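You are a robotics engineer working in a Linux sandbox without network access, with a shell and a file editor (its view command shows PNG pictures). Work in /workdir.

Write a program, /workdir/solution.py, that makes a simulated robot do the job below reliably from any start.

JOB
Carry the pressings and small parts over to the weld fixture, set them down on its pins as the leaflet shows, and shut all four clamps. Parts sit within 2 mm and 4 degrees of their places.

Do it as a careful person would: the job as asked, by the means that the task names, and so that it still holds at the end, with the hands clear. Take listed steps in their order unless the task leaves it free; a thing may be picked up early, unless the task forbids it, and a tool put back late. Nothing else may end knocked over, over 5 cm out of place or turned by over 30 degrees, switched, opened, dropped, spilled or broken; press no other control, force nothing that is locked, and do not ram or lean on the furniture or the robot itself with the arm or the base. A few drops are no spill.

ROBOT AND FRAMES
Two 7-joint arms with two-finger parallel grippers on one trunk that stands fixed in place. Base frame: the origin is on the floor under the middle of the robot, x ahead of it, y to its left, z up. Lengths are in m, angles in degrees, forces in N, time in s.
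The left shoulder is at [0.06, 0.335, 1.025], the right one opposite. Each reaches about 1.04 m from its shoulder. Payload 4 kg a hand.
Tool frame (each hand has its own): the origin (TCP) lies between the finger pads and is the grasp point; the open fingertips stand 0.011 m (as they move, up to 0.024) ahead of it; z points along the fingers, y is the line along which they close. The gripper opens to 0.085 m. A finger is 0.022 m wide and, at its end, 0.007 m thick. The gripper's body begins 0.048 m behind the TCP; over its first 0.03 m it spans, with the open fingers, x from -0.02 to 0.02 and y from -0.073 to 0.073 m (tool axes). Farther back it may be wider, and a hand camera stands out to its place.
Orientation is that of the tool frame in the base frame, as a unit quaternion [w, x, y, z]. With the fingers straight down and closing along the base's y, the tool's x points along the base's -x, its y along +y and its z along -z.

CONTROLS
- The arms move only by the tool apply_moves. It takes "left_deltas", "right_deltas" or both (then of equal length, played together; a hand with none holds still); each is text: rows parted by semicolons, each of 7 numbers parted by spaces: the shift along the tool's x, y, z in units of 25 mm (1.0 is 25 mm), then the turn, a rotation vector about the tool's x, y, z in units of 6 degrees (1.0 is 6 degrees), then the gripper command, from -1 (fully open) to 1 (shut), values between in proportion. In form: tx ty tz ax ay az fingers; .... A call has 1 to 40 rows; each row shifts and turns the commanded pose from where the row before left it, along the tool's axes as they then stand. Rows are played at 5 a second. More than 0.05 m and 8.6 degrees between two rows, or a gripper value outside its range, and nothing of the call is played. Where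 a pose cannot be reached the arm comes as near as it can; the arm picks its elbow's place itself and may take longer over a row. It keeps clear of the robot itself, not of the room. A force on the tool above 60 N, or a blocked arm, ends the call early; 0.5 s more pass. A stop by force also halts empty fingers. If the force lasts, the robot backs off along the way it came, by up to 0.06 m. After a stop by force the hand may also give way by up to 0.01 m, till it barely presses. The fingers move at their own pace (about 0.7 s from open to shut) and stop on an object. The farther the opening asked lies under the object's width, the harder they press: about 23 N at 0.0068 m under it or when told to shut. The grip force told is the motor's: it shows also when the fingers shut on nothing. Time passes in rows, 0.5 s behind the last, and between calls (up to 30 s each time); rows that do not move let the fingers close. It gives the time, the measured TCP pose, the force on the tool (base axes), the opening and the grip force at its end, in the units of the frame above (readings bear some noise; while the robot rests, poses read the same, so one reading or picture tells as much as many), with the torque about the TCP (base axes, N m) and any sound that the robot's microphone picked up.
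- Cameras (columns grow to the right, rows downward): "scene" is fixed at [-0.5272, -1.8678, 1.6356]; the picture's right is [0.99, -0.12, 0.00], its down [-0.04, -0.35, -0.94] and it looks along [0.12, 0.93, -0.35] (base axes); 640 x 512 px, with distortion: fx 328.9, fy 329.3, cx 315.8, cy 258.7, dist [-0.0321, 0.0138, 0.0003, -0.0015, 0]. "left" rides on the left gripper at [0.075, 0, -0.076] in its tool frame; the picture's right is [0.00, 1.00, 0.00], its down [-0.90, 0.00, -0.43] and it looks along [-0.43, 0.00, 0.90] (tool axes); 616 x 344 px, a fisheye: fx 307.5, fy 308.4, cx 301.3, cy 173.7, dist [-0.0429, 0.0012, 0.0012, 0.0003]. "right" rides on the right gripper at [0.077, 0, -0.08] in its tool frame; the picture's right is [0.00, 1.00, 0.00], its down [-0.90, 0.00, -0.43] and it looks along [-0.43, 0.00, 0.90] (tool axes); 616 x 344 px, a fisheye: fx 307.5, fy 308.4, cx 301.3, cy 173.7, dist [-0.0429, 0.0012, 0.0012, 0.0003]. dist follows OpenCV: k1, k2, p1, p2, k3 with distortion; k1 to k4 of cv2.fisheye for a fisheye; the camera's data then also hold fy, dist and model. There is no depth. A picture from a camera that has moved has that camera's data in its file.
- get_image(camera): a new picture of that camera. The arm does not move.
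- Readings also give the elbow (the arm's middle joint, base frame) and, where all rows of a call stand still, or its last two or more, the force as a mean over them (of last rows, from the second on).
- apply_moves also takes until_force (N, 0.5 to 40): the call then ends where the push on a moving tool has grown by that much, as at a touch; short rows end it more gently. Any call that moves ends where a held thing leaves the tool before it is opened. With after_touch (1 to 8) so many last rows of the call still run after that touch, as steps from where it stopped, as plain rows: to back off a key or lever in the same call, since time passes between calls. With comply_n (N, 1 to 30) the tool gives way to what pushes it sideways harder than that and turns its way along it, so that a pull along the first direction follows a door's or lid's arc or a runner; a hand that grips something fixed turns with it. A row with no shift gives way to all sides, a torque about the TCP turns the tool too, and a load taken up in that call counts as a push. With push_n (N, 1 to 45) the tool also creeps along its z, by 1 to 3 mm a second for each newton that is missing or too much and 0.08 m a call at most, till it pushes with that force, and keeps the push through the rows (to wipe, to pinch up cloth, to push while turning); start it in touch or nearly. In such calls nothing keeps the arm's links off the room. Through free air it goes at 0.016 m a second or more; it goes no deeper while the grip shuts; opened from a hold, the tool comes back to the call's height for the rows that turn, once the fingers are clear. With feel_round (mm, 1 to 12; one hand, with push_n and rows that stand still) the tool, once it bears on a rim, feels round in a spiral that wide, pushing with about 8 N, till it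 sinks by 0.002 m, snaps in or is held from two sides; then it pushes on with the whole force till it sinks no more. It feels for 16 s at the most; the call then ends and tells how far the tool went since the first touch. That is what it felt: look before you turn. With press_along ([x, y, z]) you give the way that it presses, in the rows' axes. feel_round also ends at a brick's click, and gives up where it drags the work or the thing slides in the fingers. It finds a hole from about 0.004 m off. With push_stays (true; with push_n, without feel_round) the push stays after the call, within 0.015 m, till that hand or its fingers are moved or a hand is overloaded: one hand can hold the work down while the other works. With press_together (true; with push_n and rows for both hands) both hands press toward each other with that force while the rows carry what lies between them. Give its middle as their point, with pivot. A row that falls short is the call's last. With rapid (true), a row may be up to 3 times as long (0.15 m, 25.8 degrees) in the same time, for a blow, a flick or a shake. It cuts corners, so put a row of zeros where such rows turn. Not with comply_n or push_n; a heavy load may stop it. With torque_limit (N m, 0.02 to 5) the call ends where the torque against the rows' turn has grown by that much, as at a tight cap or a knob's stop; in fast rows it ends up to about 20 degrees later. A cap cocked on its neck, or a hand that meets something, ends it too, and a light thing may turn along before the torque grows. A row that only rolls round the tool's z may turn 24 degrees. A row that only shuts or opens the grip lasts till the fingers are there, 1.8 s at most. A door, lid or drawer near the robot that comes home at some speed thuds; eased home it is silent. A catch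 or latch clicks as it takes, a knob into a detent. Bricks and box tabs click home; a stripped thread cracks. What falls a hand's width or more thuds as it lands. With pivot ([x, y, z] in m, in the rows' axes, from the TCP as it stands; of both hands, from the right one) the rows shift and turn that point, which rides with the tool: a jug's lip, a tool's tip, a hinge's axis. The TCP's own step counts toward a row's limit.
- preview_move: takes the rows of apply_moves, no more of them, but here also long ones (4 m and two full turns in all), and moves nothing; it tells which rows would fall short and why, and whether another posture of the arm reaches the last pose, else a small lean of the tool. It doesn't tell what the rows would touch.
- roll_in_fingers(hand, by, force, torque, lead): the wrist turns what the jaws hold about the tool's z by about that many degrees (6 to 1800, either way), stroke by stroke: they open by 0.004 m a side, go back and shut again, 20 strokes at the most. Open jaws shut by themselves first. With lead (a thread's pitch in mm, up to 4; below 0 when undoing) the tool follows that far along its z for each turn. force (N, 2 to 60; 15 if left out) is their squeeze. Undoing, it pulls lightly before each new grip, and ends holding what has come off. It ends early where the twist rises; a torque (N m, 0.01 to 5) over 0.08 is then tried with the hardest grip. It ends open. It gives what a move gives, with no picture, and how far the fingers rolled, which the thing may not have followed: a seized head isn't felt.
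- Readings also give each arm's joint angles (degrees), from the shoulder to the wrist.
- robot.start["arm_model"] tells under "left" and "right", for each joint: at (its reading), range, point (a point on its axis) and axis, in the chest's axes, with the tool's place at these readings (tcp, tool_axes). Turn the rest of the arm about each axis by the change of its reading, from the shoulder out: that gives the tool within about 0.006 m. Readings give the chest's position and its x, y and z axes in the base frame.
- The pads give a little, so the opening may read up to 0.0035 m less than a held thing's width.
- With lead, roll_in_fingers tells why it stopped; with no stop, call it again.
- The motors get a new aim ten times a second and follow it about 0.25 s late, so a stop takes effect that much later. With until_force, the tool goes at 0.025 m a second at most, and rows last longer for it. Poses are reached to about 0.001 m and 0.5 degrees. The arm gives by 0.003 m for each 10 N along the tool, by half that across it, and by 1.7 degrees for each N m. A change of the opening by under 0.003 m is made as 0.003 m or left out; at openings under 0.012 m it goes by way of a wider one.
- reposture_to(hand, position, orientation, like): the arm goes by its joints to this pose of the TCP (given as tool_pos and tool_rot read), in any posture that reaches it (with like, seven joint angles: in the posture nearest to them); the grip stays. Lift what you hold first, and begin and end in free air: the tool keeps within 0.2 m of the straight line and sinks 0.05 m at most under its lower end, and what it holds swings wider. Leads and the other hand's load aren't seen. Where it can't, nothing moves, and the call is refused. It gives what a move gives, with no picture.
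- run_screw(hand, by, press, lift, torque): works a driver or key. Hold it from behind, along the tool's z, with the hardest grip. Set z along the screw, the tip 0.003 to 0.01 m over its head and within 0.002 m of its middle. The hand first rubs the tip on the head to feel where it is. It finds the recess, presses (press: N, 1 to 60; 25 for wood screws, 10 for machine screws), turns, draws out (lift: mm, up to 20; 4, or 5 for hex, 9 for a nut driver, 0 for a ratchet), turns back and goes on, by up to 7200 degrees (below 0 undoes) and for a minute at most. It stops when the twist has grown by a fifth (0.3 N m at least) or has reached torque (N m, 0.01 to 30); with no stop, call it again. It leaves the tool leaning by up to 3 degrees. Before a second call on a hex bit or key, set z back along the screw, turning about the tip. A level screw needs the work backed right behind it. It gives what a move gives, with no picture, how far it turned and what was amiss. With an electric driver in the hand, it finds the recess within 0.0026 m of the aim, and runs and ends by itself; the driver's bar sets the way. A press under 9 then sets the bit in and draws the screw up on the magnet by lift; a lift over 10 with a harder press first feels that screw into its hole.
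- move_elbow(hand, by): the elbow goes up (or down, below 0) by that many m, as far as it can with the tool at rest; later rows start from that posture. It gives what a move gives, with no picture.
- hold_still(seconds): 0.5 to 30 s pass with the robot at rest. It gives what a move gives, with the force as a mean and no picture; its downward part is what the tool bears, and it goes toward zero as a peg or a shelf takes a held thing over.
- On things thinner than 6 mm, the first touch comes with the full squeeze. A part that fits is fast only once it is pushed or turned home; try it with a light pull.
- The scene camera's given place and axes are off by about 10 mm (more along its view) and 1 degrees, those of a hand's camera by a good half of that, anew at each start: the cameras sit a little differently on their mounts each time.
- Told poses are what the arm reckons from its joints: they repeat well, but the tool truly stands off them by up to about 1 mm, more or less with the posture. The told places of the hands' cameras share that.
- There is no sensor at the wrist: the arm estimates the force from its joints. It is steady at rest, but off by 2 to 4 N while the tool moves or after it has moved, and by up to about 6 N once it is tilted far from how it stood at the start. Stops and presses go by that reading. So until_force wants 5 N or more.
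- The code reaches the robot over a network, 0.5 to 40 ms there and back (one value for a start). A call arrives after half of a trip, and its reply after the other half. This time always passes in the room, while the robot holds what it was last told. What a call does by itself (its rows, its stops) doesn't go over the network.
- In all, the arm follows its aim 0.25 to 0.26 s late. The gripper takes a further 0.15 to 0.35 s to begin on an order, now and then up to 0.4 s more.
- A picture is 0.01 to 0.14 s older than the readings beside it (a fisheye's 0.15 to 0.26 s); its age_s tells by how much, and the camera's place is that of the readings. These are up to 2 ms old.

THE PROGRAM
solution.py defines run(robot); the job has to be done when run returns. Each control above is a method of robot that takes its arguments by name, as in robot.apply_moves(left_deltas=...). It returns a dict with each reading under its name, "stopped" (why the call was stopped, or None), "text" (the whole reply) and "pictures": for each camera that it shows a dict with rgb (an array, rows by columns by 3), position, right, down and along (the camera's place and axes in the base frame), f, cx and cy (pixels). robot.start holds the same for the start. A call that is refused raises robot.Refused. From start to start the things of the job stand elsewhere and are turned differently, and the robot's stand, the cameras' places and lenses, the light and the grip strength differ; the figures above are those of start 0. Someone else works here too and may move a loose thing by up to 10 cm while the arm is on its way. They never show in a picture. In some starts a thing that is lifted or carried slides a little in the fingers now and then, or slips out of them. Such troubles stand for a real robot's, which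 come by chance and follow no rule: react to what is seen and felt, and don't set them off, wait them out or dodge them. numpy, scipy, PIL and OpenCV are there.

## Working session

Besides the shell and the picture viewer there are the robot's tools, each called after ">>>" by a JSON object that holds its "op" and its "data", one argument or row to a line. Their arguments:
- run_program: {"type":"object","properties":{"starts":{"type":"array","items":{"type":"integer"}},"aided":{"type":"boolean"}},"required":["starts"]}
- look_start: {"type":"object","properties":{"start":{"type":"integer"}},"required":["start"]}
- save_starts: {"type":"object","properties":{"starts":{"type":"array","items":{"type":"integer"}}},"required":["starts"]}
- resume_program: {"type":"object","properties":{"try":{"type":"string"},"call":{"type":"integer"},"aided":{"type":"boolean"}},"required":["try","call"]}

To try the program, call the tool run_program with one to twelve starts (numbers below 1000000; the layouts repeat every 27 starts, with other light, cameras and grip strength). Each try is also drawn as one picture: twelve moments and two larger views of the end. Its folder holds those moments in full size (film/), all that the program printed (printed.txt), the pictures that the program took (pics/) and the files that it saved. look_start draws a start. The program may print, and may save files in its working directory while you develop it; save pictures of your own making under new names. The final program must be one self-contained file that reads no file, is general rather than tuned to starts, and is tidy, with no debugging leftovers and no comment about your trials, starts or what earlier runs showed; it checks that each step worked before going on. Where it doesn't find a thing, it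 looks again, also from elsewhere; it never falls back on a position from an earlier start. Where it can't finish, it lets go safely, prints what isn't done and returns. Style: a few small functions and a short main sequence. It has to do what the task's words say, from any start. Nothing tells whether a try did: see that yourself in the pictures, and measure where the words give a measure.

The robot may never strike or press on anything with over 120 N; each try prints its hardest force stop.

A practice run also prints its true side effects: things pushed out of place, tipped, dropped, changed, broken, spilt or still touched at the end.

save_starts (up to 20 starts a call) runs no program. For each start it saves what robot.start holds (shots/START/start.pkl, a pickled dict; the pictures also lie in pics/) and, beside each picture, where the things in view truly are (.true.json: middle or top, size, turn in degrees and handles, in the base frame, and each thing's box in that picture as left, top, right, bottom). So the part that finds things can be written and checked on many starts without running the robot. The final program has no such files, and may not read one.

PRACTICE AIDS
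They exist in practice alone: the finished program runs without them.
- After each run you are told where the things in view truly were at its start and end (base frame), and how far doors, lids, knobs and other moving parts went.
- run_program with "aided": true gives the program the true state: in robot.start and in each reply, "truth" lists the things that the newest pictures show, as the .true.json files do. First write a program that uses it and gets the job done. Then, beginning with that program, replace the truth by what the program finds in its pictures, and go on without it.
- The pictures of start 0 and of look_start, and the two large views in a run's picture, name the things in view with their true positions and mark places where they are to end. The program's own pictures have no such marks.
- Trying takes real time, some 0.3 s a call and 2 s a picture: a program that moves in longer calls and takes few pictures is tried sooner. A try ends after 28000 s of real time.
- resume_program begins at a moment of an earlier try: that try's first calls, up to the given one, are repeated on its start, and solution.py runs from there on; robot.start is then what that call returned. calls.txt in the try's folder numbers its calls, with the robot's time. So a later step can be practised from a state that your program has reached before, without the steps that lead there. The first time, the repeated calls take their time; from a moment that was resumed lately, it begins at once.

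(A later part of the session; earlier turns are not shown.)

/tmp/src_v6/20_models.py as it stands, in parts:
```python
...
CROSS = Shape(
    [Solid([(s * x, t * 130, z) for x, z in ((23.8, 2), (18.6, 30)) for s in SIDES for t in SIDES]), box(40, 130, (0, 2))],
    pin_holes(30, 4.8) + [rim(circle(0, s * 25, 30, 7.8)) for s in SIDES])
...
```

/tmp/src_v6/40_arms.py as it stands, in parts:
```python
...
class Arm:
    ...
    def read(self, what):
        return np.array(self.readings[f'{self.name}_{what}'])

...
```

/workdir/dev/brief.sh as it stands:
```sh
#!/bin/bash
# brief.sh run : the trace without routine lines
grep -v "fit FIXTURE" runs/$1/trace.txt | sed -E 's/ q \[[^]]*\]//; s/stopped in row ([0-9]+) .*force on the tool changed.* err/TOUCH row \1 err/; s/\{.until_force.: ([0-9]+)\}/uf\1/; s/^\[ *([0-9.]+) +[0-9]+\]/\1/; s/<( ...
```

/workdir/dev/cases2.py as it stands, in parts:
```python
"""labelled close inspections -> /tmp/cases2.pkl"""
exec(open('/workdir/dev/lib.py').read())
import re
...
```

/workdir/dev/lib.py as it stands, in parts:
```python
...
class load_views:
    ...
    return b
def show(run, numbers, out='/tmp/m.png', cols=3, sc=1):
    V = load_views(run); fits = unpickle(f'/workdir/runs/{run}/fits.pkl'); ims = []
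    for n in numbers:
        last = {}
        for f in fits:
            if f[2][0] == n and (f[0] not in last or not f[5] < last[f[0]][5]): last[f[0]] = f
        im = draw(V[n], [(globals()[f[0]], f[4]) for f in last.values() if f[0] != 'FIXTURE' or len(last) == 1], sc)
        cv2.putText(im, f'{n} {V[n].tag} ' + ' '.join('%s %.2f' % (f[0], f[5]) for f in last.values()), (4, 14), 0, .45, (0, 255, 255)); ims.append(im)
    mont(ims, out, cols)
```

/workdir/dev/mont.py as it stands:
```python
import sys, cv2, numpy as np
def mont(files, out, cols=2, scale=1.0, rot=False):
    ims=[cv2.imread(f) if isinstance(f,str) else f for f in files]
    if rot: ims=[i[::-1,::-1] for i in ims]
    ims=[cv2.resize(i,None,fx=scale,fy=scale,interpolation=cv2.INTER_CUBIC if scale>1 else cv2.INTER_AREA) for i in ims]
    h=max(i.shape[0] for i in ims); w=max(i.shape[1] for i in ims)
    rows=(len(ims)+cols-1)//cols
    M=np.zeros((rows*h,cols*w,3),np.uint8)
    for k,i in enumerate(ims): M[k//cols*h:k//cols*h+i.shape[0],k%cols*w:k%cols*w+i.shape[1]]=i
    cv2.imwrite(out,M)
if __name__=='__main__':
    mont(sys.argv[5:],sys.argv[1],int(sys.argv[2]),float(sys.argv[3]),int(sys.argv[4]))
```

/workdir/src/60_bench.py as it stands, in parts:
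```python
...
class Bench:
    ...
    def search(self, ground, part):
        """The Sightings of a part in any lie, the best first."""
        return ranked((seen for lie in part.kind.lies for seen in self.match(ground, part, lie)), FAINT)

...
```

>>> {"op": "run_program", "data": {
  "starts": [197,198,199,200,201,202,203,204,205,206,207,208]
}}

```text
start 197: the program ran to its end; ended at 545 s after 313 calls; force stops 0; side effects: none; picture: runs/027_start197/film.png
truly, at the start (base frame, m): black floor pressing middle [0.715, 0.47, 0.777], turned 0.0 degrees; silver reinforcement channel middle [0.529, -0.349, 0.748], turned 70.0 degrees; black cross member middle [0.715, -0.305, 0.779], turned 0.0 degrees; gold crush tube middle [0.697, 0.356, 0.753], turned -130.0 degrees; silver seat bracket middle [0.562, 0.204, 0.751], turned -161.0 degrees; coppered weld nut middle [0.836, 0.56, 0.747], turned -123.0 degrees; gold crush tube middle [0.678, 0.313, 0.753], turned -142.0 degrees; silver seat bracket middle [0.633, -0.174, 0.751], turned -71.0 degrees; coppered weld nut middle [0.515, -0.055, 0.747], turned 96.0 degrees; left end clamp lever middle [0.715, 0.283, 0.835], turned to 95.0 degrees (shut 0.0, open 95.0); left front clamp lever middle [0.6, 0.188, 0.805], turned to 95.0 degrees (shut 0.0, open 95.0); right front clamp lever middle [0.6, -0.028, 0.805], turned to 95.0 degrees (shut 0.0, open 95.0); right end clamp lever middle [0.715, -0.123, 0.835], turned to 95.0 degrees (shut 0.0, open 95.0)
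truly, at the end (base frame, m): black floor pressing middle [0.721, 0.079, 0.795], turned -90.0 degrees; silver reinforcement channel middle [0.715, 0.08, 0.792], turned 90.0 degrees; black cross member middle [0.715, 0.08, 0.799], turned 90.0 degrees; silver seat bracket middle [0.715, 0.15, 0.806], turned -90.0 degrees; coppered weld nut middle [0.715, 0.15, 0.823], turned -150.0 degrees; silver seat bracket middle [0.715, 0.01, 0.806], turned -90.0 degrees; coppered weld nut middle [0.715, 0.01, 0.823], turned 89.0 degrees
truly, parts that move: left end clamp lever turns from 0 (shut) to 95 (open) degrees: 95 at the start, -0 to 95 on the way, 0 at the end; left front clamp lever turns from 0 (shut) to 95 (open) degrees: 95 at the start, -0 to 95 on the way, -0 at the end; right front clamp lever turns from 0 (shut) to 95 (open) degrees: 95 at the start, -0 to 95 on the way, -0 at the end; right end clamp lever turns from 0 (shut) to 95 (open) degrees: 95 at the start, -0 to 95 on the way, -0 at the end

start 198: the program ran to its end; ended at 511 s after 264 calls; force stops 0; side effects: none; picture: runs/027_start198/film.png
truly, at the start (base frame, m): black floor pressing middle [0.715, 0.37, 0.777], turned 0.0 degrees; silver reinforcement channel middle [0.567, -0.345, 0.748], turned -84.0 degrees; black cross member middle [0.715, -0.405, 0.779], turned 0.0 degrees; gold crush tube middle [0.616, 0.24, 0.753], turned -31.0 degrees; silver seat bracket middle [0.837, 0.19, 0.751], turned 16.0 degrees; coppered weld nut middle [0.736, 0.251, 0.747], turned -68.0 degrees; gold crush tube middle [0.543, -0.098, 0.753], turned 102.0 degrees; silver seat bracket middle [0.759, -0.285, 0.751], turned 42.0 degrees; coppered weld nut middle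 [0.512, 0.019, 0.747], turned -48.0 degrees; right front clamp lever middle [0.6, -0.128, 0.805], turned to 95.0 degrees (shut 0.0, open 95.0); left front clamp lever middle [0.6, 0.088, 0.805], turned to 95.0 degrees (shut 0.0, open 95.0); right end clamp lever middle [0.715, -0.223, 0.835], turned to 95.0 degrees (shut 0.0, open 95.0); left end clamp lever middle [0.715, 0.183, 0.835], turned to 95.0 degrees (shut 0.0, open 95.0)
truly, at the end (base frame, m): black floor pressing middle [0.721, -0.021, 0.795], turned -90.0 degrees; silver reinforcement channel middle [0.715, -0.021, 0.792], turned -90.0 degrees; black cross member middle [0.708, -0.084, 0.838], turned 87.0 degrees; gold crush tube middle [0.715, 0.05, 0.799], turned -17.0 degrees; silver seat bracket middle [0.837, 0.19, 0.751], turned 16.0 degrees; coppered weld nut middle [0.736, 0.251, 0.747], turned -68.0 degrees; gold crush tube middle [0.715, -0.09, 0.799], turned 129.0 degrees; silver seat bracket middle [0.759, -0.285, 0.751], turned 42.0 degrees; coppered weld nut middle [0.512, 0.019, 0.747], turned -48.0 degrees
truly, parts that move: right front clamp lever turns from 0 (shut) to 95 (open) degrees: 95 at the start, 95 to 95 on the way, 95 at the end; left front clamp lever turns from 0 (shut) to 95 (open) degrees: 95 at the start, 95 to 95 on the way, 95 at the end; right end clamp lever turns from 0 (shut) to 95 (open) degrees: 95 at the start, 27.3 to 95 on the way, 43.6 at the end; left end clamp lever turns from 0 (shut) to 95 (open) degrees: 95 at the start, 95 to 95 on the way, 95 at the end
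Stopped (a cross member was not found). Not done: cross member, seat bracket, seat bracket, weld nut, weld nut, left front clamp, right front clamp, left end clamp, right end clamp.

start 199: the program ran to its end; ended at 608 s after 341 calls; force stops 0; side effects: none; picture: runs/027_start199/film.png
truly, at the start (base frame, m): black floor pressing middle [0.726, 0.343, 0.777], turned 11.0 degrees; silver reinforcement channel middle [0.532, -0.436, 0.748], turned 86.0 degrees; black cross member middle [0.715, -0.455, 0.779], turned 0.0 degrees; gold crush tube middle [0.53, 0.198, 0.753], turned 47.0 degrees; silver seat bracket middle [0.642, 0.238, 0.751], turned -57.0 degrees; coppered weld nut middle [0.532, 0.14, 0.747], turned -52.0 degrees; gold crush tube middle [0.502, 0.255, 0.753], turned 129.0 degrees; silver seat bracket middle [0.65, -0.342, 0.751], turned -58.0 degrees; coppered weld nut middle [0.521, -0.097, 0.747], turned -7.0 degrees; right front clamp lever middle [0.6, -0.178, 0.805], turned to 95.0 degrees (shut 0.0, open 95.0); left front clamp lever middle [0.6, 0.038, 0.805], turned to 95.0 degrees (shut 0.0, open 95.0); left end clamp lever middle [0.715, 0.133, 0.835], turned to 95.0 degrees (shut 0.0, open 95.0); right end clamp lever middle [0.715, -0.273, 0.835], turned to 95.0 degrees (shut 0.0, open 95.0)
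truly, at the end (base frame, m): black floor pressing middle [0.721, -0.07, 0.795], turned -90.0 degrees; silver reinforcement channel middle [0.715, -0.07, 0.792], turned -90.0 degrees; black cross member middle [0.715, -0.07, 0.799], turned 90.0 degrees; silver seat bracket middle [0.715, 0.0, 0.806], turned -90.0 degrees; coppered weld nut middle [0.715, 0.0, 0.823], turned -29.0 degrees; silver seat bracket middle [0.715, -0.141, 0.806], turned -90.0 degrees; coppered weld nut middle [0.715, -0.141, 0.823], turned -30.0 degrees
truly, parts that move: right front clamp lever turns from 0 (shut) to 95 (open) degrees: 95 at the start, -0 to 95 on the way, 0 at the end; left front clamp lever turns from 0 (shut) to 95 (open) degrees: 95 at the start, -0 to 95 on the way, -0 at the end; left end clamp lever turns from 0 (shut) to 95 (open) degrees: 95 at the start, -0 to 95 on the way, -0 at the end; right end clamp lever turns from 0 (shut) to 95 (open) degrees: 95 at the start, -0 to 95 on the way, -0 at the end

start 200: the program ran to its end; ended at 586 s after 328 calls; force stops 0; side effects: none; picture: runs/027_start200/film.png
truly, at the start (base frame, m): black floor pressing middle [0.585, 0.366, 0.772], turned -1.0 degrees; silver reinforcement channel middle [0.666, -0.272, 0.748], turned -4.0 degrees; black cross member middle [0.715, -0.405, 0.779], turned 0.0 degrees; gold crush tube middle [0.523, 0.236, 0.753], turned 103.0 degrees; silver seat bracket middle [0.531, 0.457, 0.751], turned -23.0 degrees; coppered weld nut middle [0.567, -0.124, 0.747], turned 120.0 degrees; gold crush tube middle [0.522, 0.127, 0.753], turned -58.0 degrees; silver seat bracket middle [0.557, -0.01, 0.751], turned -110.0 degrees; coppered weld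 nut middle [0.7, -0.328, 0.747], turned -136.0 degrees; right front clamp lever middle [0.6, -0.128, 0.805], turned to 95.0 degrees (shut 0.0, open 95.0); right end clamp lever middle [0.715, -0.223, 0.835], turned to 95.0 degrees (shut 0.0, open 95.0); left front clamp lever middle [0.6, 0.088, 0.805], turned to 95.0 degrees (shut 0.0, open 95.0); left end clamp lever middle [0.715, 0.183, 0.835], turned to 95.0 degrees (shut 0.0, open 95.0)
truly, at the end (base frame, m): black floor pressing middle [0.721, -0.02, 0.795], turned -90.0 degrees; silver reinforcement channel middle [0.715, -0.02, 0.792], turned 90.0 degrees; black cross member middle [0.715, -0.02, 0.799], turned 90.0 degrees; silver seat bracket middle [0.715, 0.049, 0.806], turned -90.0 degrees; coppered weld nut middle [0.715, 0.05, 0.823], turned 151.0 degrees; silver seat bracket middle [0.716, -0.09, 0.806], turned -90.0 degrees; coppered weld nut middle [0.715, -0.09, 0.823], turned -150.0 degrees
truly, parts that move: right front clamp lever turns from 0 (shut) to 95 (open) degrees: 95 at the start, -0 to 95 on the way, -0 at the end; right end clamp lever turns from 0 (shut) to 95 (open) degrees: 95 at the start, -0 to 95 on the way, 0.1 at the end; left front clamp lever turns from 0 (shut) to 95 (open) degrees: 95 at the start, -0 to 95 on the way, -0 at the end; left end clamp lever turns from 0 (shut) to 95 (open) degrees: 95 at the start, -0 to 95 on the way, 0 at the end

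start 201: the program ran to its end; ended at 939 s after 501 calls; force stops 0; side effects: none; picture: runs/027_start201/film.png
truly, at the start (base frame, m): black floor pressing middle [0.715, 0.37, 0.777], turned 0.0 degrees; silver reinforcement channel middle [0.736, -0.504, 0.748], turned -7.0 degrees; black cross member middle [0.715, -0.405, 0.779], turned 0.0 degrees; gold crush tube middle [0.521, 0.345, 0.753], turned 54.0 degrees; silver seat bracket middle [0.794, 0.242, 0.751], turned 108.0 degrees; coppered weld nut middle [0.533, -0.049, 0.747], turned 34.0 degrees; gold crush tube middle [0.56, 0.208, 0.753], turned -155.0 degrees; silver seat bracket middle [0.553, -0.31, 0.751], turned -55.0 degrees; coppered weld nut middle [0.554, 0.002, 0.747], turned -91.0 degrees; right front clamp lever middle [0.6, -0.128, 0.805], turned to 95.0 degrees (shut 0.0, open 95.0); right end clamp lever middle [0.715, -0.223, 0.835], turned to 95.0 degrees (shut 0.0, open 95.0); left front clamp lever middle [0.6, 0.088, 0.805], turned to 95.0 degrees (shut 0.0, open 95.0); left end clamp lever middle [0.715, 0.183, 0.835], turned to 95.0 degrees (shut 0.0, open 95.0)
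truly, at the end (base frame, m): black floor pressing middle [0.721, -0.02, 0.795], turned -90.0 degrees; silver reinforcement channel middle [0.715, -0.02, 0.792], turned 90.0 degrees; black cross member middle [0.715, -0.02, 0.799], turned 90.0 degrees; silver seat bracket middle [0.715, 0.05, 0.806], turned 90.0 degrees; silver seat bracket middle [0.715, -0.09, 0.806], turned 90.0 degrees; coppered weld nut middle [0.715, 0.05, 0.823], turned -90.0 degrees
truly, parts that move: right front clamp lever turns from 0 (shut) to 95 (open) degrees: 95 at the start, 95 to 95 on the way, 95 at the end; right end clamp lever turns from 0 (shut) to 95 (open) degrees: 95 at the start, 95 to 95 on the way, 95 at the end; left front clamp lever turns from 0 (shut) to 95 (open) degrees: 95 at the start, 95 to 95 on the way, 95 at the end; left end clamp lever turns from 0 (shut) to 95 (open) degrees: 95 at the start, 95 to 95 on the way, 95 at the end
Stopped (a weld nut was not found). Not done: weld nut, left front clamp, right front clamp, left end clamp, right end clamp.

start 202: the program ran to its end; ended at 597 s after 321 calls; force stops 0; side effects: none; picture: runs/027_start202/film.png
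truly, at the start (base frame, m): black floor pressing middle [0.715, 0.37, 0.777], turned 0.0 degrees; silver reinforcement channel middle [0.628, -0.53, 0.748], turned 1.0 degrees; black cross member middle [0.715, -0.405, 0.779], turned 0.0 degrees; gold crush tube middle [0.596, 0.268, 0.753], turned -7.0 degrees; silver seat bracket middle [0.558, 0.112, 0.751], turned 94.0 degrees; coppered weld nut middle [0.845, 0.237, 0.747], turned -60.0 degrees; gold crush tube middle [0.574, 0.228, 0.753], turned 86.0 degrees; silver seat bracket middle [0.716, -0.277, 0.751], turned 30.0 degrees; coppered weld nut middle [0.872, -0.319, 0.747], turned 6.0 degrees; right front clamp lever middle [0.6, -0.128, 0.805], turned to 95.0 degrees (shut 0.0, open 95.0); left front clamp lever middle [0.6, 0.088, 0.805], turned to 95.0 degrees (shut 0.0, open 95.0); right end clamp lever middle [0.715, -0.223, 0.835], turned to 95.0 degrees (shut 0.0, open 95.0); left end clamp lever middle [0.715, 0.183, 0.835], turned to 95.0 degrees (shut 0.0, open 95.0)
truly, at the end (base frame, m): black floor pressing middle [0.721, -0.02, 0.795], turned -90.0 degrees; silver reinforcement channel middle [0.715, -0.02, 0.792], turned 90.0 degrees; black cross member middle [0.715, -0.02, 0.799], turned 90.0 degrees; silver seat bracket middle [0.715, 0.049, 0.806], turned 91.0 degrees; coppered weld nut middle [0.715, 0.05, 0.823], turned -90.0 degrees; silver seat bracket middle [0.715, -0.09, 0.806], turned 90.0 degrees; coppered weld nut middle [0.715, -0.09, 0.823], turned 30.0 degrees
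truly, parts that move: right front clamp lever turns from 0 (shut) to 95 (open) degrees: 95 at the start, -0 to 95 on the way, -0 at the end; left front clamp lever turns from 0 (shut) to 95 (open) degrees: 95 at the start, -0 to 95 on the way, 0 at the end; right end clamp lever turns from 0 (shut) to 95 (open) degrees: 95 at the start, -0 to 95 on the way, -0 at the end; left end clamp lever turns from 0 (shut) to 95 (open) degrees: 95 at the start, -0 to 95 on the way, 0 at the end

start 203: the program ran to its end; ended at 574 s after 322 calls; force stops 0; side effects: none; picture: runs/027_start203/film.png
truly, at the start (base frame, m): black floor pressing middle [0.715, 0.37, 0.777], turned 0.0 degrees; silver reinforcement channel middle [0.614, -0.326, 0.748], turned 174.0 degrees; black cross member middle [0.715, -0.405, 0.779], turned 0.0 degrees; gold crush tube middle [0.696, 0.238, 0.753], turned 58.0 degrees; silver seat bracket middle [0.56, -0.025, 0.751], turned -154.0 degrees; coppered weld nut middle [0.517, 0.208, 0.747], turned -25.0 degrees; gold crush tube middle [0.576, 0.16, 0.753], turned 133.0 degrees; silver seat bracket middle [0.62, -0.263, 0.751], turned -87.0 degrees; coppered weld nut middle [0.682, -0.265, 0.747], turned 94.0 degrees; right front clamp lever middle [0.6, -0.128, 0.805], turned to 95.0 degrees (shut 0.0, open 95.0); right end clamp lever middle [0.715, -0.223, 0.835], turned to 95.0 degrees (shut 0.0, open 95.0); left front clamp lever middle [0.6, 0.088, 0.805], turned to 95.0 degrees (shut 0.0, open 95.0); left end clamp lever middle [0.715, 0.183, 0.835], turned to 95.0 degrees (shut 0.0, open 95.0)
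truly, at the end (base frame, m): black floor pressing middle [0.721, -0.02, 0.795], turned -90.0 degrees; silver reinforcement channel middle [0.715, -0.02, 0.792], turned -90.0 degrees; black cross member middle [0.715, -0.02, 0.799], turned 90.0 degrees; silver seat bracket middle [0.715, 0.05, 0.806], turned -90.0 degrees; coppered weld nut middle [0.715, 0.05, 0.823], turned -29.0 degrees; silver seat bracket middle [0.715, -0.09, 0.806], turned -91.0 degrees; coppered weld nut middle [0.715, -0.09, 0.823], turned 90.0 degrees
truly, parts that move: right front clamp lever turns from 0 (shut) to 95 (open) degrees: 95 at the start, -0 to 95 on the way, -0 at the end; right end clamp lever turns from 0 (shut) to 95 (open) degrees: 95 at the start, -0 to 95 on the way, -0 at the end; left front clamp lever turns from 0 (shut) to 95 (open) degrees: 95 at the start, -0 to 95 on the way, -0 at the end; left end clamp lever turns from 0 (shut) to 95 (open) degrees: 95 at the start, -0 to 95 on the way, -0 at the end

start 204: the program ran to its end; ended at 1051 s after 634 calls; force stops 0; side effects: none; picture: runs/027_start204/film.png
truly, at the start (base frame, m): black floor pressing middle [0.715, 0.37, 0.777], turned 0.0 degrees; silver reinforcement channel middle [0.542, -0.378, 0.748], turned -96.0 degrees; black cross member middle [0.715, -0.405, 0.779], turned 0.0 degrees; gold crush tube middle [0.526, 0.03, 0.753], turned 53.0 degrees; silver seat bracket middle [0.795, 0.212, 0.751], turned 69.0 degrees; coppered weld nut middle [0.529, -0.106, 0.747], turned -8.0 degrees; gold crush tube middle [0.569, 0.177, 0.753], turned 80.0 degrees; silver seat bracket middle [0.617, -0.294, 0.751], turned -48.0 degrees; coppered weld nut middle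 [0.523, -0.043, 0.747], turned -114.0 degrees; right front clamp lever middle [0.6, -0.128, 0.805], turned to 95.0 degrees (shut 0.0, open 95.0); right end clamp lever middle [0.715, -0.223, 0.835], turned to 95.0 degrees (shut 0.0, open 95.0); left front clamp lever middle [0.6, 0.088, 0.805], turned to 95.0 degrees (shut 0.0, open 95.0); left end clamp lever middle [0.715, 0.183, 0.835], turned to 95.0 degrees (shut 0.0, open 95.0)
truly, at the end (base frame, m): black floor pressing middle [0.721, -0.02, 0.795], turned -90.0 degrees; silver reinforcement channel middle [0.715, -0.02, 0.792], turned -90.0 degrees; black cross member middle [0.715, -0.02, 0.799], turned 90.0 degrees; silver seat bracket middle [0.715, 0.05, 0.806], turned 90.0 degrees; coppered weld nut middle [0.715, -0.09, 0.823], turned 30.0 degrees; silver seat bracket middle [0.715, -0.09, 0.806], turned -91.0 degrees; coppered weld nut middle [0.715, 0.05, 0.823], turned -90.0 degrees
truly, parts that move: right front clamp lever turns from 0 (shut) to 95 (open) degrees: 95 at the start, -0 to 95 on the way, -0 at the end; right end clamp lever turns from 0 (shut) to 95 (open) degrees: 95 at the start, -0 to 95 on the way, -0 at the end; left front clamp lever turns from 0 (shut) to 95 (open) degrees: 95 at the start, -0 to 95 on the way, -0 at the end; left end clamp lever turns from 0 (shut) to 95 (open) degrees: 95 at the start, -0 to 95 on the way, -0 at the end

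start 205: the program ran to its end; ended at 488 s after 295 calls; force stops 0; side effects: none; picture: runs/027_start205/film.png
truly, at the start (base frame, m): black floor pressing middle [0.803, -0.209, 0.777], turned -45.0 degrees; silver reinforcement channel middle [0.15, -0.619, 0.748], turned -141.0 degrees; black cross member middle [0.266, -0.759, 0.779], turned -61.0 degrees; gold crush tube middle [0.652, -0.213, 0.753], turned -95.0 degrees; silver seat bracket middle [0.74, -0.329, 0.751], turned 76.0 degrees; coppered weld nut middle [0.357, -0.461, 0.747], turned -29.0 degrees; gold crush tube middle [0.551, -0.246, 0.753], turned 161.0 degrees; silver seat bracket middle [0.289, -0.649, 0.751], turned 172.0 degrees; coppered weld nut middle [0.41, -0.333, 0.747], turned 108.0 degrees; right end clamp lever middle [0.383, -0.628, 0.835], turned to 95.0 degrees (shut 0.0, open 95.0); right front clamp lever middle [0.369, -0.48, 0.805], turned to 95.0 degrees (shut 0.0, open 95.0); left front clamp lever middle [0.522, -0.327, 0.805], turned to 95.0 degrees (shut 0.0, open 95.0); left end clamp lever middle [0.67, -0.341, 0.835], turned to 95.0 degrees (shut 0.0, open 95.0)
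truly, at the end (base frame, m): black floor pressing middle [0.531, -0.489, 0.795], turned -135.0 degrees; silver reinforcement channel middle [0.527, -0.485, 0.792], turned 45.0 degrees; black cross member middle [0.527, -0.484, 0.799], turned 45.0 degrees; gold crush tube middle [0.576, -0.435, 0.799], turned -153.0 degrees; silver seat bracket middle [0.576, -0.435, 0.806], turned 45.0 degrees; coppered weld nut middle [0.478, -0.534, 0.823], turned -135.0 degrees; gold crush tube middle [0.477, -0.534, 0.799], turned 100.0 degrees; silver seat bracket middle [0.477, -0.533, 0.806], turned -135.0 degrees; coppered weld nut middle [0.576, -0.435, 0.823], turned 45.0 degrees; right end clamp lever middle [0.415, -0.596, 0.862], turned to 0.0 degrees (shut 0.0, open 95.0); right front clamp lever middle [0.4, -0.511, 0.835], turned to -0.0 degrees (shut 0.0, open 95.0); left front clamp lever middle [0.553, -0.358, 0.835], turned to 0.0 degrees (shut 0.0, open 95.0); left end clamp lever middle [0.639, -0.372, 0.862], turned to 0.0 degrees (shut 0.0, open 95.0)
truly, parts that move: right end clamp lever turns from 0 (shut) to 95 (open) degrees: 95 at the start, -0 to 95 on the way, 0 at the end; right front clamp lever turns from 0 (shut) to 95 (open) degrees: 95 at the start, -0 to 95 on the way, -0 at the end; left front clamp lever turns from 0 (shut) to 95 (open) degrees: 95 at the start, -0 to 95 on the way, 0 at the end; left end clamp lever turns from 0 (shut) to 95 (open) degrees: 95 at the start, -0 to 95 on the way, 0 at the end

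start 206: the program ran to its end; ended at 574 s after 348 calls; force stops 0; side effects: none; picture: runs/027_start206/film.png
truly, at the start (base frame, m): black floor pressing middle [0.315, 0.697, 0.777], turned 45.0 degrees; silver reinforcement channel middle [0.681, 0.084, 0.748], turned -53.0 degrees; black cross member middle [0.863, 0.149, 0.779], turned 45.0 degrees; gold crush tube middle [0.253, 0.523, 0.753], turned -40.0 degrees; silver seat bracket middle [0.42, 0.638, 0.751], turned 154.0 degrees; coppered weld nut middle [0.464, 0.323, 0.747], turned 88.0 degrees; gold crush tube middle [0.207, 0.711, 0.753], turned 35.0 degrees; silver seat bracket middle [0.738, 0.209, 0.751], turned -155.0 degrees; coppered weld nut middle [0.766, -0.036, 0.747], turned -21.0 degrees; left end clamp lever middle [0.447, 0.564, 0.835], turned to 95.0 degrees (shut 0.0, open 95.0); left front clamp lever middle [0.433, 0.416, 0.805], turned to 95.0 degrees (shut 0.0, open 95.0); right front clamp lever middle [0.586, 0.263, 0.805], turned to 95.0 degrees (shut 0.0, open 95.0); leaflet middle [0.791, 0.65, 0.873], turned -47.0 degrees; right end clamp lever middle [0.734, 0.277, 0.835], turned to 95.0 degrees (shut 0.0, open 95.0)
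truly, at the end (base frame, m): black floor pressing middle [0.594, 0.425, 0.795], turned -45.0 degrees; black cross member middle [0.59, 0.421, 0.799], turned -45.0 degrees; silver seat bracket middle [0.541, 0.471, 0.806], turned 135.0 degrees; silver seat bracket middle [0.64, 0.372, 0.806], turned 135.0 degrees; left front clamp lever middle [0.464, 0.447, 0.835], turned to -0.0 degrees (shut 0.0, open 95.0)
truly, parts that move: left end clamp lever turns from 0 (shut) to 95 (open) degrees: 95 at the start, -0 to 95 on the way, 0 at the end; left front clamp lever turns from 0 (shut) to 95 (open) degrees: 95 at the start, -0 to 95 on the way, -0 at the end; right front clamp lever turns from 0 (shut) to 95 (open) degrees: 95 at the start, -0 to 95 on the way, -0 at the end; right end clamp lever turns from 0 (shut) to 95 (open) degrees: 95 at the start, -0 to 95 on the way, 0 at the end

start 207: the program ran to its end; ended at 787 s after 420 calls; force stops 0; side effects: none; picture: runs/027_start207/film.png
truly, at the start (base frame, m): black floor pressing middle [0.715, 0.27, 0.777], turned 0.0 degrees; silver reinforcement channel middle [0.535, -0.353, 0.748], turned -82.0 degrees; black cross member middle [0.715, -0.505, 0.779], turned 0.0 degrees; gold crush tube middle [0.686, 0.132, 0.753], turned 27.0 degrees; silver seat bracket middle [0.769, 0.144, 0.751], turned 167.0 degrees; coppered weld nut middle [0.55, -0.059, 0.747], turned 133.0 degrees; gold crush tube middle [0.564, -0.202, 0.753], turned 26.0 degrees; silver seat bracket middle [0.739, -0.38, 0.751], turned -174.0 degrees; coppered weld nut middle [0.645, -0.373, 0.747], turned -107.0 degrees; right front clamp lever middle [0.6, -0.228, 0.805], turned to 95.0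 degrees (shut 0.0, open 95.0); right end clamp lever middle [0.715, -0.323, 0.835], turned to 95.0 degrees (shut 0.0, open 95.0); left front clamp lever middle [0.6, -0.012, 0.805], turned to 95.0 degrees (shut 0.0, open 95.0); left end clamp lever middle [0.715, 0.083, 0.835], turned to 95.0 degrees (shut 0.0, open 95.0)
truly, at the end (base frame, m): black floor pressing middle [0.721, -0.12, 0.795], turned -90.0 degrees; silver reinforcement channel middle [0.715, -0.12, 0.792], turned 90.0 degrees; black cross member middle [0.715, -0.12, 0.799], turned 90.0 degrees; silver seat bracket middle [0.715, -0.051, 0.806], turned -90.0 degrees; coppered weld nut middle [0.715, -0.05, 0.823], turned 151.0 degrees; silver seat bracket middle [0.715, -0.19, 0.806], turned 90.0 degrees; coppered weld nut middle [0.715, -0.191, 0.823], turned -90.0 degrees
truly, parts that move: right front clamp lever turns from 0 (shut) to 95 (open) degrees: 95 at the start, -0 to 95 on the way, -0 at the end; right end clamp lever turns from 0 (shut) to 95 (open) degrees: 95 at the start, -0 to 95 on the way, -0 at the end; left front clamp lever turns from 0 (shut) to 95 (open) degrees: 95 at the start, -0 to 95 on the way, -0 at the end; left end clamp lever turns from 0 (shut) to 95 (open) degrees: 95 at the start, -0 to 95 on the way, -0 at the end

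start 208: the program ran to its end; ended at 501 s after 264 calls; force stops 0; side effects: none; picture: runs/027_start208/film.png
truly, at the start (base frame, m): black floor pressing middle [0.715, 0.37, 0.777], turned 0.0 degrees; silver reinforcement channel middle [0.529, -0.374, 0.748], turned -94.0 degrees; black cross member middle [0.715, -0.405, 0.779], turned 0.0 degrees; gold crush tube middle [0.511, 0.367, 0.753], turned 159.0 degrees; silver seat bracket middle [0.807, 0.258, 0.751], turned -149.0 degrees; coppered weld nut middle [0.564, 0.192, 0.747], turned 44.0 degrees; gold crush tube middle [0.634, 0.259, 0.753], turned -21.0 degrees; silver seat bracket middle [0.531, -0.128, 0.751], turned -6.0 degrees; coppered weld nut middle [0.87, -0.306, 0.747], turned -42.0 degrees; right front clamp lever middle [0.6, -0.128, 0.805], turned to 95.0 degrees (shut 0.0, open 95.0); left front clamp lever middle [0.6, 0.088, 0.805], turned to 95.0 degrees (shut 0.0, open 95.0); right end clamp lever middle [0.715, -0.223, 0.835], turned to 95.0 degrees (shut 0.0, open 95.0); left end clamp lever middle [0.715, 0.183, 0.835], turned to 95.0 degrees (shut 0.0, open 95.0)
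truly, at the end (base frame, m): black floor pressing middle [0.721, -0.02, 0.795], turned -90.0 degrees; silver reinforcement channel middle [0.715, -0.02, 0.792], turned -90.0 degrees; black cross member middle [0.699, -0.09, 0.826], turned 66.0 degrees; gold crush tube middle [0.715, 0.05, 0.799], turned 161.0 degrees; silver seat bracket middle [0.807, 0.258, 0.751], turned -149.0 degrees; coppered weld nut middle [0.564, 0.192, 0.747], turned 44.0 degrees; silver seat bracket middle [0.531, -0.128, 0.751], turned -6.0 degrees; coppered weld nut middle [0.87, -0.306, 0.747], turned -42.0 degrees
truly, parts that move: right front clamp lever turns from 0 (shut) to 95 (open) degrees: 95 at the start, 95 to 95 on the way, 95 at the end; left front clamp lever turns from 0 (shut) to 95 (open) degrees: 95 at the start, 95 to 95 on the way, 95 at the end; right end clamp lever turns from 0 (shut) to 95 (open) degrees: 95 at the start, 47.3 to 95 on the way, 47.3 at the end; left end clamp lever turns from 0 (shut) to 95 (open) degrees: 95 at the start, 95 to 95 on the way, 95 at the end
Stopped (a cross member was not found). Not done: cross member, seat bracket, seat bracket, weld nut, weld nut, left front clamp, right front clamp, left end clamp, right end clamp.
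```

```bash
cd /workdir; python3 dev/story.py $(ls runs | grep ^027) | cut -c1-300; for r in 198 208; do echo "== $r"; awk '/PLAN CROSS/{f=1} f{print}' runs/027_start$r/trace.txt | grep -v "refit<measure\|reposture\|look #\|<look_at\|<park\|inspect<seek [0-9]\|<inspect [0-9]" | cut -c1-250 | head -24; done
```

```text
== 027_start197

== 027_start198
232.2 CROSS -1,-386 y90 c6.4 r w44 t10>0,0| W43.7 FAIL:lower:left => #68 NOT FOUND () TRUE  >>> Stopped (a cross member was not found). Not done: cross 
== 027_start199
355.3 NUT -185,209 y38 c1.0 l w19 t20>0,70| => #59 NUT -155,164 y30 (:.72 1:.48) TRUE 
== 027_start200

== 027_start201
182.8 TUBE -196,364 y0 c1.9 r w17.3 t28>0,70| W17.6 FAIL:sweep:left => #35 TUBE -182,346 y-7 (:.82) TRUE 
400.1 BRACKET -161,-290 y36 c5.5 l w48 t36>0,-70| W0.0 => #63 BRACKET -156,-359 y33 (:.67) TRUE 
536.3 NUT -181,-30 y5 c0.7 r w19 t20>0,-70| W19.1 FAIL:sweep:left => #116 NOT FOUND () TRUE  >>> Stopped (a weld nut was not found). Not done: weld nut, 
== 027_start202

== 027_start203

== 027_start204
222.9 CROSS -1,-386 y90 c6.4 r w44 t10>0,0| W43.5 FAIL:lower:touch FAIL:lower:touch FAIL:lower:touch FAIL:lower:touch => #49 CROSS 2,-387 y89 (:.70) TRUE 
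331.8 CROSS 2,-387 y89 c8.8 r w44 t0>0,0| W43.5 FAIL:lower:touch FAIL:lower:touch FAIL:lower:touch FAIL:lower:touch FAIL:set_down:touch => #62 CROSS 5,-383 y89 (:.69) TRUE 
421.1 CROSS 5,-383 y89 c11.7 r w44 t20>0,0| W43.5 FAIL:sweep:reach FAIL:detour:reach FAIL:sweep:reach FAIL:detour:reach => #69 CROSS 5,-383 y89 (:.70) TRUE 
493.4 CROSS 5,-383 y89 c15.1 r w44 t28>0,0| W43.5 FAIL:lower:touch FAIL:lower:touch FAIL:lower:touch FAIL:lower:touch => #87 CROSS 5,-385 y89 (:.69) TRUE 
603.9 CROSS 5,-385 y89 c17.1 r w44 t0>0,0| W43.5 FAIL:lower:touch FAIL:lower:touch FAIL:lower:touch FAIL:lower:touch FAIL:set_down:touch => #101 CROSS 8,-382 y89 (:.69) TRUE 
788.5 BRACKET -98,-275 y-138 c5.5 l w48 t36>0,-70| W49.3 FAIL:CLAMP right end 55.0 -> 95.0
== 027_start205
338.1 NUT -137,-103 y44 c11.2 r w19 t64>0,-70| W19.2 FAIL:sweep:reach FAIL:detour:reach
== 027_start206
67.9 FLOOR -0,383 y90 c1.4 l w2 t20>0,0| W1.6 FAIL:climb:left => #22 FLOOR -1,-1 y-0 (:.67) TRUE 
178.8 TUBE -66,475 y1 c1.5 l w17.3 t20>0,70| W0.0 => #35 TUBE -8,458 y-50 (:.76) TRUE 
== 027_start207
137.7 CHANNEL -180,-231 y8 c5.3 l w31 t36>0,0| => #29 CHANNEL -202,-282 y8 (:.70 1:.36 2:.46) TRUE 
370.9 BRACKET 54,264 y-104 cinf|BRACKET 54,264 y-104 c8.6 l w48 t10>0,520| W49.0 => #56 BRACKET -0,520 y1 (:.62) TRUE 
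450.9 BRACKET -0,520 y1 c8.9 l w40 t20>0,70| W39.9 FAIL:sweep:left => #63 BRACKET -0,484 y1 (:.61) TRUE 
== 027_start208
223.2 CROSS -4,-388 y90 c6.5 r w44 t10>0,0| W43.2 FAIL:lower:left => #68 NOT FOUND () TRUE  >>> Stopped (a cross member was not found). Not done: cross 
== 198
[232.2  480] PLAN CROSS [  -1.2 -385.9   23.2] yaw 90.1 tilt 0.0 cost 6.4 right w 44 tilt 10 twist 7 68 to [ 0.  0. 44.] yaw -0.0 tilt 0.0 out [0. 0. 0.] [0. 0. 0.]
[248.4  498]   move sweep<close_in 8   err [-0.2  0.9 -0.2  0.2 -0.1 -0. ] F [-0.4  0.5  0.3] w 85.3 at [  -1. -387.  205.] q [-7 45  2 58 -3 67  9] 
[250.8  505]   move close_in<carry 4   err [ 0.9  0.9 -0.3 -0.4 -0.1  0.3] F [-0.3 -0.8 -0.5] w 60.3 at [  -1. -387.  104.] q [-6 50  2 66 -3 53  9] 
[250.8  509]   skim -1,-386:65 -1,-362:65 -1,-338:105 -1,-314:113 -1,-290:120 -1,-266:168 -1,-242:168 -1,-218:168 -1,-194:168 -1,-170:168 -1,-146:167 -0,-121:167 -0,-97:167 -0,-73:167 -0,-49:167 -0,-24:167 -0,0:166
[254.7  512]   move pick_up<carry 10 {'until_force': 10}  err [-0.3 -0.2  0.   0.1 -0.2  0.1] F [ 1.3 -0.2  0.6] w 60.1 at [  -1. -386.   59.] q [-7 54  2 68 -4 48  9] 
[256.5  517]   move grip<pick_up 1   err [-0.8 -0.3 -0.1  0.1 -0.   0.1] F [ 0.5  0.4 -1.4] w 43.7 at [  -1. -386.   59.] q [-7 54  2 69 -4 48  9] 
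[258.8  520]   move pick_up<carry 9 {'until_force': 20}  err [ 0.2  0.  -0.2  0.1 -0.   0.1] F [ 0.  -0.6 -5.6] w 43.2 at [  -0. -386.  104.] q [-7 50  2 66 -3 53  9] 
[263.1  528]   move sweep<carry 19   err [-3.   3.5 -9.9 -1.4 -0.3  0.3] F [ 2.5 -6.1  2.5] w 42.4 at [  0.  -5. 214.] q [ 18  60 -18  26   9  85  64] 
[263.1  536]     fit CROSS see_in_hand<see_in_hand q 0.13 moved [-1.2 -0.  -1.1 -0.3  0.   0. ] [  2.5  -5.  177.4] yaw -0.6 tilt 5.3 
[263.1  536]     fit CROSS see_in_hand<see_in_hand q 0.17 moved [-0.7 -0.3 -0.7 -0.1  0.   0. ] [  3.4  -5.3 173. ] yaw -0.6 tilt 5.3 
[263.1  536]     fit CROSS see_in_hand<see_in_hand q 0.08 moved [-0.6  0.  -0.8 -0.1  0.  -0. ] [  3.1  -1.9 177.7] yaw -0.6 tilt 9.3 
[263.1  536]     fit CROSS see_in_hand<see_in_hand q 0.15 moved [-0.2 -0.6  0.2 -0.1 -0.   0. ] [  3.2  -8.4 179.5] yaw -0.6 tilt 9.9 
[263.1  536]     fit CROSS see_in_hand<see_in_hand q 0.13 moved [-1.3  0.  -1.  -0.6  0.   0. ] [  2.4   1.2 177.6] yaw -0.6 tilt 16.1 
[263.1  536]     fit CROSS see_in_hand<see_in_hand q 0.11 moved [ 0.3 -0.3 -0.1 -0.3 -0.  -0. ] [  3.6 -10.9 180.3] yaw -0.6 tilt 17.3 
[263.1  536]     fit CROSS see_in_hand<see_in_hand q 0.22 moved [-0.1 -0.2 -0.4 -0.3  0.   0. ] [  4.4  -5.3 168.3] yaw -0.6 tilt 5.3 
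[263.1  536]     fit CROSS see_in_hand<see_in_hand q 0.16 moved [-0.7 -0.5 -0.7 -0.4 -0.   0. ] [  5.2  -5.5 178.2] yaw -0.6 tilt 11.3 
[263.1  536]     fit CROSS see_in_hand<see_in_hand q 0.08 moved [-0.8 -0.1 -1.1 -0.4 -0.  -0. ] [  0.5  -5.  177.5] yaw -0.7 tilt 0.9 
[263.1  536]   in hand [  3.5  -5.  178.7] yaw -0.6 tilt 5.3 slid [ 0. -0. -0.  0. -0.  0.]
[263.1  536]     fit FIXTURE fixture_in<lower q 0.60 moved [-0.7 -2.6 -0.4 -0.1 -0.1  0. ] [-0.7 -2.6 -0.4] yaw 0.0 tilt 0.1 
[266.2  543]   move lower<install 3  FAIL stopped in row 3 (right hand): the held thing left the tool; the commanded pose is now the err [ 3.4 -6.2 10.1  1.3  0.1 -0.7] F [-0.7 -0.9 -1.4] w 0.0 at [ -8.   3. 136.] q [ 18  67 -19  26   8  84  65] 
[267.6  545]   move climb<put_back 3   err [ 0.1  0.1  0.  -0.  -0.   0.1] F [ 1.  -0.2 -1.1] w 0.0 at [ -8.   3. 205.] q [ 21  70 -18   6   8 100  66] 
[267.6  545] SEEK cross member
[480.0  936] SOUGHT cross member False
>>> Stopped (a cross member was not found). Not done: cross member, seat bracket, seat bracket, weld nut, weld nut, left front clamp, right front clamp, left end clamp, right end clamp.
== 208
[223.2  444] PLAN CROSS [  -3.8 -387.6   24. ] yaw 89.8 tilt 0.0 cost 6.5 right w 44 tilt 10 twist 7 68 to [ 0.  0. 44.] yaw -0.0 tilt 0.0 out [0. 0. 0.] [0. 0. 0.]
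[240.0  463]   move sweep<close_in 8   err [-0.6  0.8  0.2  0.1 -0.2  0.3] F [-0.7 -0.3  1.5] w 85.2 at [  -4. -388.  205.] q [-6 45  2 58 -3 68  8] 
[242.5  468]   move close_in<carry 4   err [ 0.4  0.2 -0.1  0.3  0.1 -0.3] F [-0.6 -0.4  1.5] w 60.0 at [  -3. -388.  105.] q [-7 50  2 67 -3 53 10] 
[242.5  474]   skim -3,-388:66 -3,-364:66 -3,-340:98 -3,-316:113 -3,-292:121 -3,-267:169 -2,-243:169 -2,-219:169 -2,-195:169 -2,-171:168 -1,-146:168 -1,-122:168 -1,-98:168 -1,-73:168 -0,-49:168 -0,-24:167 -0,0:167
[246.5  477]   move pick_up<carry 10 {'until_force': 10}  err [ 0.4 -0.1  0.3 -0.3  0.2  0. ] F [-0.5 -0.9  1.2] w 60.0 at [  -2. -388.   60.] q [-6 54  2 69 -3 47  9] 
[248.3  481]   move grip<pick_up 1   err [ 0.5 -0.3  0.1 -0.3  0.2 -0.1] F [-0.6 -0.4  1.1] w 43.2 at [  -2. -388.   60.] q [-6 54  2 69 -3 47  9] 
[250.6  485]   move pick_up<carry 9 {'until_force': 20}  err [ 0.8 -0.2  0.  -0.3  0.2 -0.1] F [-1.  -0.3 -3.7] w 43.2 at [  -2. -388.  105.] q [-6 50  2 67 -3 53  9] 
[254.9  493]   move sweep<carry 19   err [-3.5  6.6 -9.4 -1.1 -0.5  0.7] F [ 0.5 -8.   8.8] w 42.8 at [  4.  -5. 215.] q [ 19  62 -18  22   9  88  64] 
[254.9  501]     fit CROSS see_in_hand<see_in_hand q 0.05 moved [ 2.2 -0.2 -1.5 -0.8  0.   0. ] [  8.9  -5.6 178. ] yaw -0.9 tilt 5.1 
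[254.9  501]     fit CROSS see_in_hand<see_in_hand q 0.07 moved [ 1.7  0.3 -1.6 -0.3  0.   0. ] [  8.8  -5.1 172.8] yaw -0.9 tilt 5.0 
[254.9  501]     fit CROSS see_in_hand<see_in_hand q 0.05 moved [ 0.2  0.1 -0.2 -0.1 -0.  -0. ] [  6.9  -2.2 179. ] yaw -0.9 tilt 9.0 
[254.9  501]     fit CROSS see_in_hand<see_in_hand q 0.06 moved [ 0.4  0.3 -0.7 -0.2  0.   0. ] [  7.   -8.1 179.1] yaw -0.9 tilt 9.9 
[254.9  501]     fit CROSS see_in_hand<see_in_hand q 0.07 moved [ 0.2  0.1 -0.4  0.4  0.  -0. ] [  6.9   0.8 179. ] yaw -0.9 tilt 16.7 
[254.9  501]     fit CROSS see_in_hand<see_in_hand q 0.08 moved [ 0.4  0.8 -0.9 -0.4  0.  -0. ] [  6.9 -10.5 179.8] yaw -0.9 tilt 17.4 
[254.9  501]     fit CROSS see_in_hand<see_in_hand q 0.13 moved [ 0.7  0.3 -0.9 -0.1 -0.  -0. ] [  8.2  -5.1 168.5] yaw -0.9 tilt 5.0 
[254.9  501]     fit CROSS see_in_hand<see_in_hand q 0.12 moved [ 0.2 -0.  -0.5  0.1  0.  -0. ] [  9.   -5.4 179.1] yaw -0.9 tilt 11.0 
[254.9  501]     fit CROSS see_in_hand<see_in_hand q 0.09 moved [ 0.6 -0.2 -0.9 -0.7 -0.  -0.1] [  5.   -5.5 178.3] yaw -1.0 tilt 1.5 
[254.9  501]   in hand [  6.6  -5.3 179.3] yaw -0.9 tilt 5.0 slid [ 0. -0.  0. -0. -0.  0.]
[254.9  501]     fit FIXTURE fixture_in<lower q 0.65 moved [-0.  -3.8 -0.4 -0.1 -0.1 -0.3] [-0.  -3.8 -0.4] yaw -0.3 tilt 0.1 
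[258.1  515]   move lower<install 3  FAIL stopped in row 3 (right hand): the held thing left the tool; the commanded pose is now the err [ 6.2 -7.8  9.5  1.2  0.5 -0.8] F [-1.1  0.  -0.4] w 0.0 at [ -8.   4. 138.] q [ 18  67 -18  26   8  84  65] 
[259.2  519]   move climb<put_back 3   err [-0.3  0.8  1.2 -0.   0.   0.1] F [-0.1 -0.4 -0.7] w 0.0 at [ -8.   4. 204.] q [ 21  70 -18   7   7  99  66] 
[259.2  519] SEEK cross member
[467.0  904] SOUGHT cross member False
>>> Stopped (a cross member was not found). Not done: cross member, seat bracket, seat bracket, weld nut, weld nut, left front clamp, right front clamp, left end clamp, right end clamp.
```

```bash
cd /workdir; for r in 027_start198 027_start208 027_start204 025_start182; do awk '/PLAN CROSS/{f=1} f{print}' runs/$r/trace.txt | grep "look #.*lower<install" | head -1; done; awk '/PLAN CROSS/{f=1} f{print}' runs/027_start204/trace.txt | grep -v "refit<measure\|reposture\|<look_at\|<park\|inspect<seek [0-9]\|<inspect [0-9]\|fit CROSS see_in\|fit FIXTURE" | cut -c1-330 | sed 's/stopped in row.*; the  err/err/' | head -24; python3 - <<'EOF'
exec(open('/workdir/dev/lib.py').read())
import re
ims=[]
for r in '027_start198 027_start208 027_start204 025_start182'.split():
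    t=open(f'/workdir/runs/{r}/trace.txt').read(); t=t[t.index('PLAN CROSS'):]; n=int(re.search(r'look #(\d+) \w+ lower<install',t)[1])
    V=load_views(r); ims.append(np.hstack([V[n-1].rgb,V[n].rgb]))
cv2.imwrite('/tmp/m.png', np.vstack(ims)[...,::-1])
EOF
```

```text
[263.1  536] look #39 right lower<install 
[254.9  501] look #39 right lower<install 
[254.7  509] look #39 right lower<install 
[376.6  716] look #47 right lower<install 
[222.9  463] PLAN CROSS [  -0.7 -386.3   24.3] yaw 89.8 tilt 0.0 cost 6.4 right w 44 tilt 10 twist 7 68 to [ 0.  0. 44.] yaw 0.0 tilt 0.0 out [0. 0. 0.] [0. 0. 0.]
[239.2  479]   move sweep<close_in 8   err [-0.6 -0.   0.9  0.2 -0.1  0.2] F [-1.1  1.  -0.3] w 85.3 at [  -1. -386.  205.] q [-7 45  1 58 -3 67  8] 
[239.2  482] look #37 right close_in<carry 
[241.7  484]   move close_in<carry 4   err [ 0.9 -0.2  0.   0.2 -0.   0. ] F [-1.1  0.7  0.1] w 60.5 at [   0. -386.  105.] q [-7 50  1 66 -3 53  9] 
[241.7  487] look #38 right close_in<carry 
[241.7  487]   skim -1,-386:66 -1,-362:66 -1,-338:98 -1,-314:114 -1,-290:122 -1,-266:169 -1,-242:169 -1,-218:169 -1,-194:169 -1,-170:169 -1,-146:169 -0,-122:168 -0,-97:168 -0,-73:168 -0,-49:168 -0,-24:168 0,0:168
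[245.7  490]   move pick_up<carry 10 {'until_force': 10}  err [-0.9  0.1  0.5 -0.3 -0.1 -0.2] F [-0.4  1.2  0.2] w 60.5 at [  -1. -386.   59.] q [-6 54  1 69 -3 48  9] 
[247.3  493]   move grip<pick_up 1   err [-0.7 -0.   0.1 -0.2 -0.1 -0.2] F [-0.9  0.6  1.5] w 43.5 at [  -1. -386.   60.] q [-6 54  1 69 -3 48  9] 
[249.6  496]   move pick_up<carry 9 {'until_force': 20}  err [-0.2 -0.1  0.1 -0.2 -0.1 -0.2] F [ 0.5  0.7 -5.9] w 43.2 at [  -1. -386.  105.] q [-6 50  1 66 -3 53  9] 
[254.7  504]   move sweep<carry 19   err [ 0.6 -1.   0.9  0.  -0.3 -0.1] F [-0.8 -0.1 -6.1] w 43.2 at [ -3.   1. 205.] q [ 19  62 -18  26   9  86  64] 
[254.7  509] look #39 right lower<install 
[254.7  509]   in hand [ -1.    0.4 169.4] yaw 0.1 tilt 4.0 slid [ 0. -0.  0. -0. -0. -0.]
[257.6  512]   move lower<install 2   err [ 0.3 -0.9  0.5  0.2  0.2  0.1] F [ 0.9 -0.4 -4.8] w 43.2 at [ -1.  -2. 146.] q [ 18  66 -19  26   8  84  64] 
[257.6  519] look #40 right lower<install 
[257.6  519]   in hand [ -0.4  -2.1 110.5] yaw -0.4 tilt 0.7 slid [-0. -0. -0. -0. -0.  0.]
[261.7  529]   move lower<install 15 {'until_force': 10} FAIL stopped in row 12 (right hand): the force on the tool changed by as much as was asked; the err [  4.2   0.5 -32.2  -0.5  -0.2  -0.3] F [-0.9 -2.4 -2.1] w 43.2 at [  1.  -4. 112.] q [ 17  68 -18  28   9  80  65] 
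[263.8  534]   move lower<install 7 {'until_force': 25}  err [ 1.9 -0.1  0.1  0.3  0.4  0.2] F [ 1.3 -0.9 -5.9] w 42.8 at [  0.  -1. 147.] q [ 18  67 -19  25   8  84  65] 
[263.8  538] look #41 right lower<install 
[263.8  538]   in hand [  0.2  -1.2 110.4] yaw -0.4 tilt 0.7 slid [-0.  0.  0. -0.  0.  0.]
[267.8  547]   move lower<install 15 {'until_force': 10} FAIL stopped in row 12 (right hand): the force on the tool changed by as much as was asked; the err [  4.5   0.1 -32.6  -0.6  -0.3  -0. ] F [-1.4 -2.1 -2.9] w 42.8 at [  1.  -4. 112.] q [ 17  68 -18  29   8  80  65] 
[269.7  552]   move lower<install 7 {'until_force': 25}  err [ 1.5 -0.4  1.4  0.2 -0.1 -0.2] F [ 1.1  0.1 -5.9] w 42.8 at [ -0.  -1. 146.] q [ 18  67 -18  25   8  84  65] 
[269.7  557] look #42 right lower<install 
[269.7  557]   in hand [  0.5  -1.  110.2] yaw 0.0 tilt 0.8 slid [-0.  0.  0.  0. -0.  0.]
[273.8  565]   move lower<install 15 {'until_force': 10} FAIL stopped in row 12 (right hand): the force on the tool changed by as much as was asked; the err [  6.5   0.6 -32.1  -0.4   0.1  -0.1] F [ 1.3  1.4 -1.2] w 42.8 at [  1.  -4. 112.] q [ 17  68 -18  29   8  80  65] 
```

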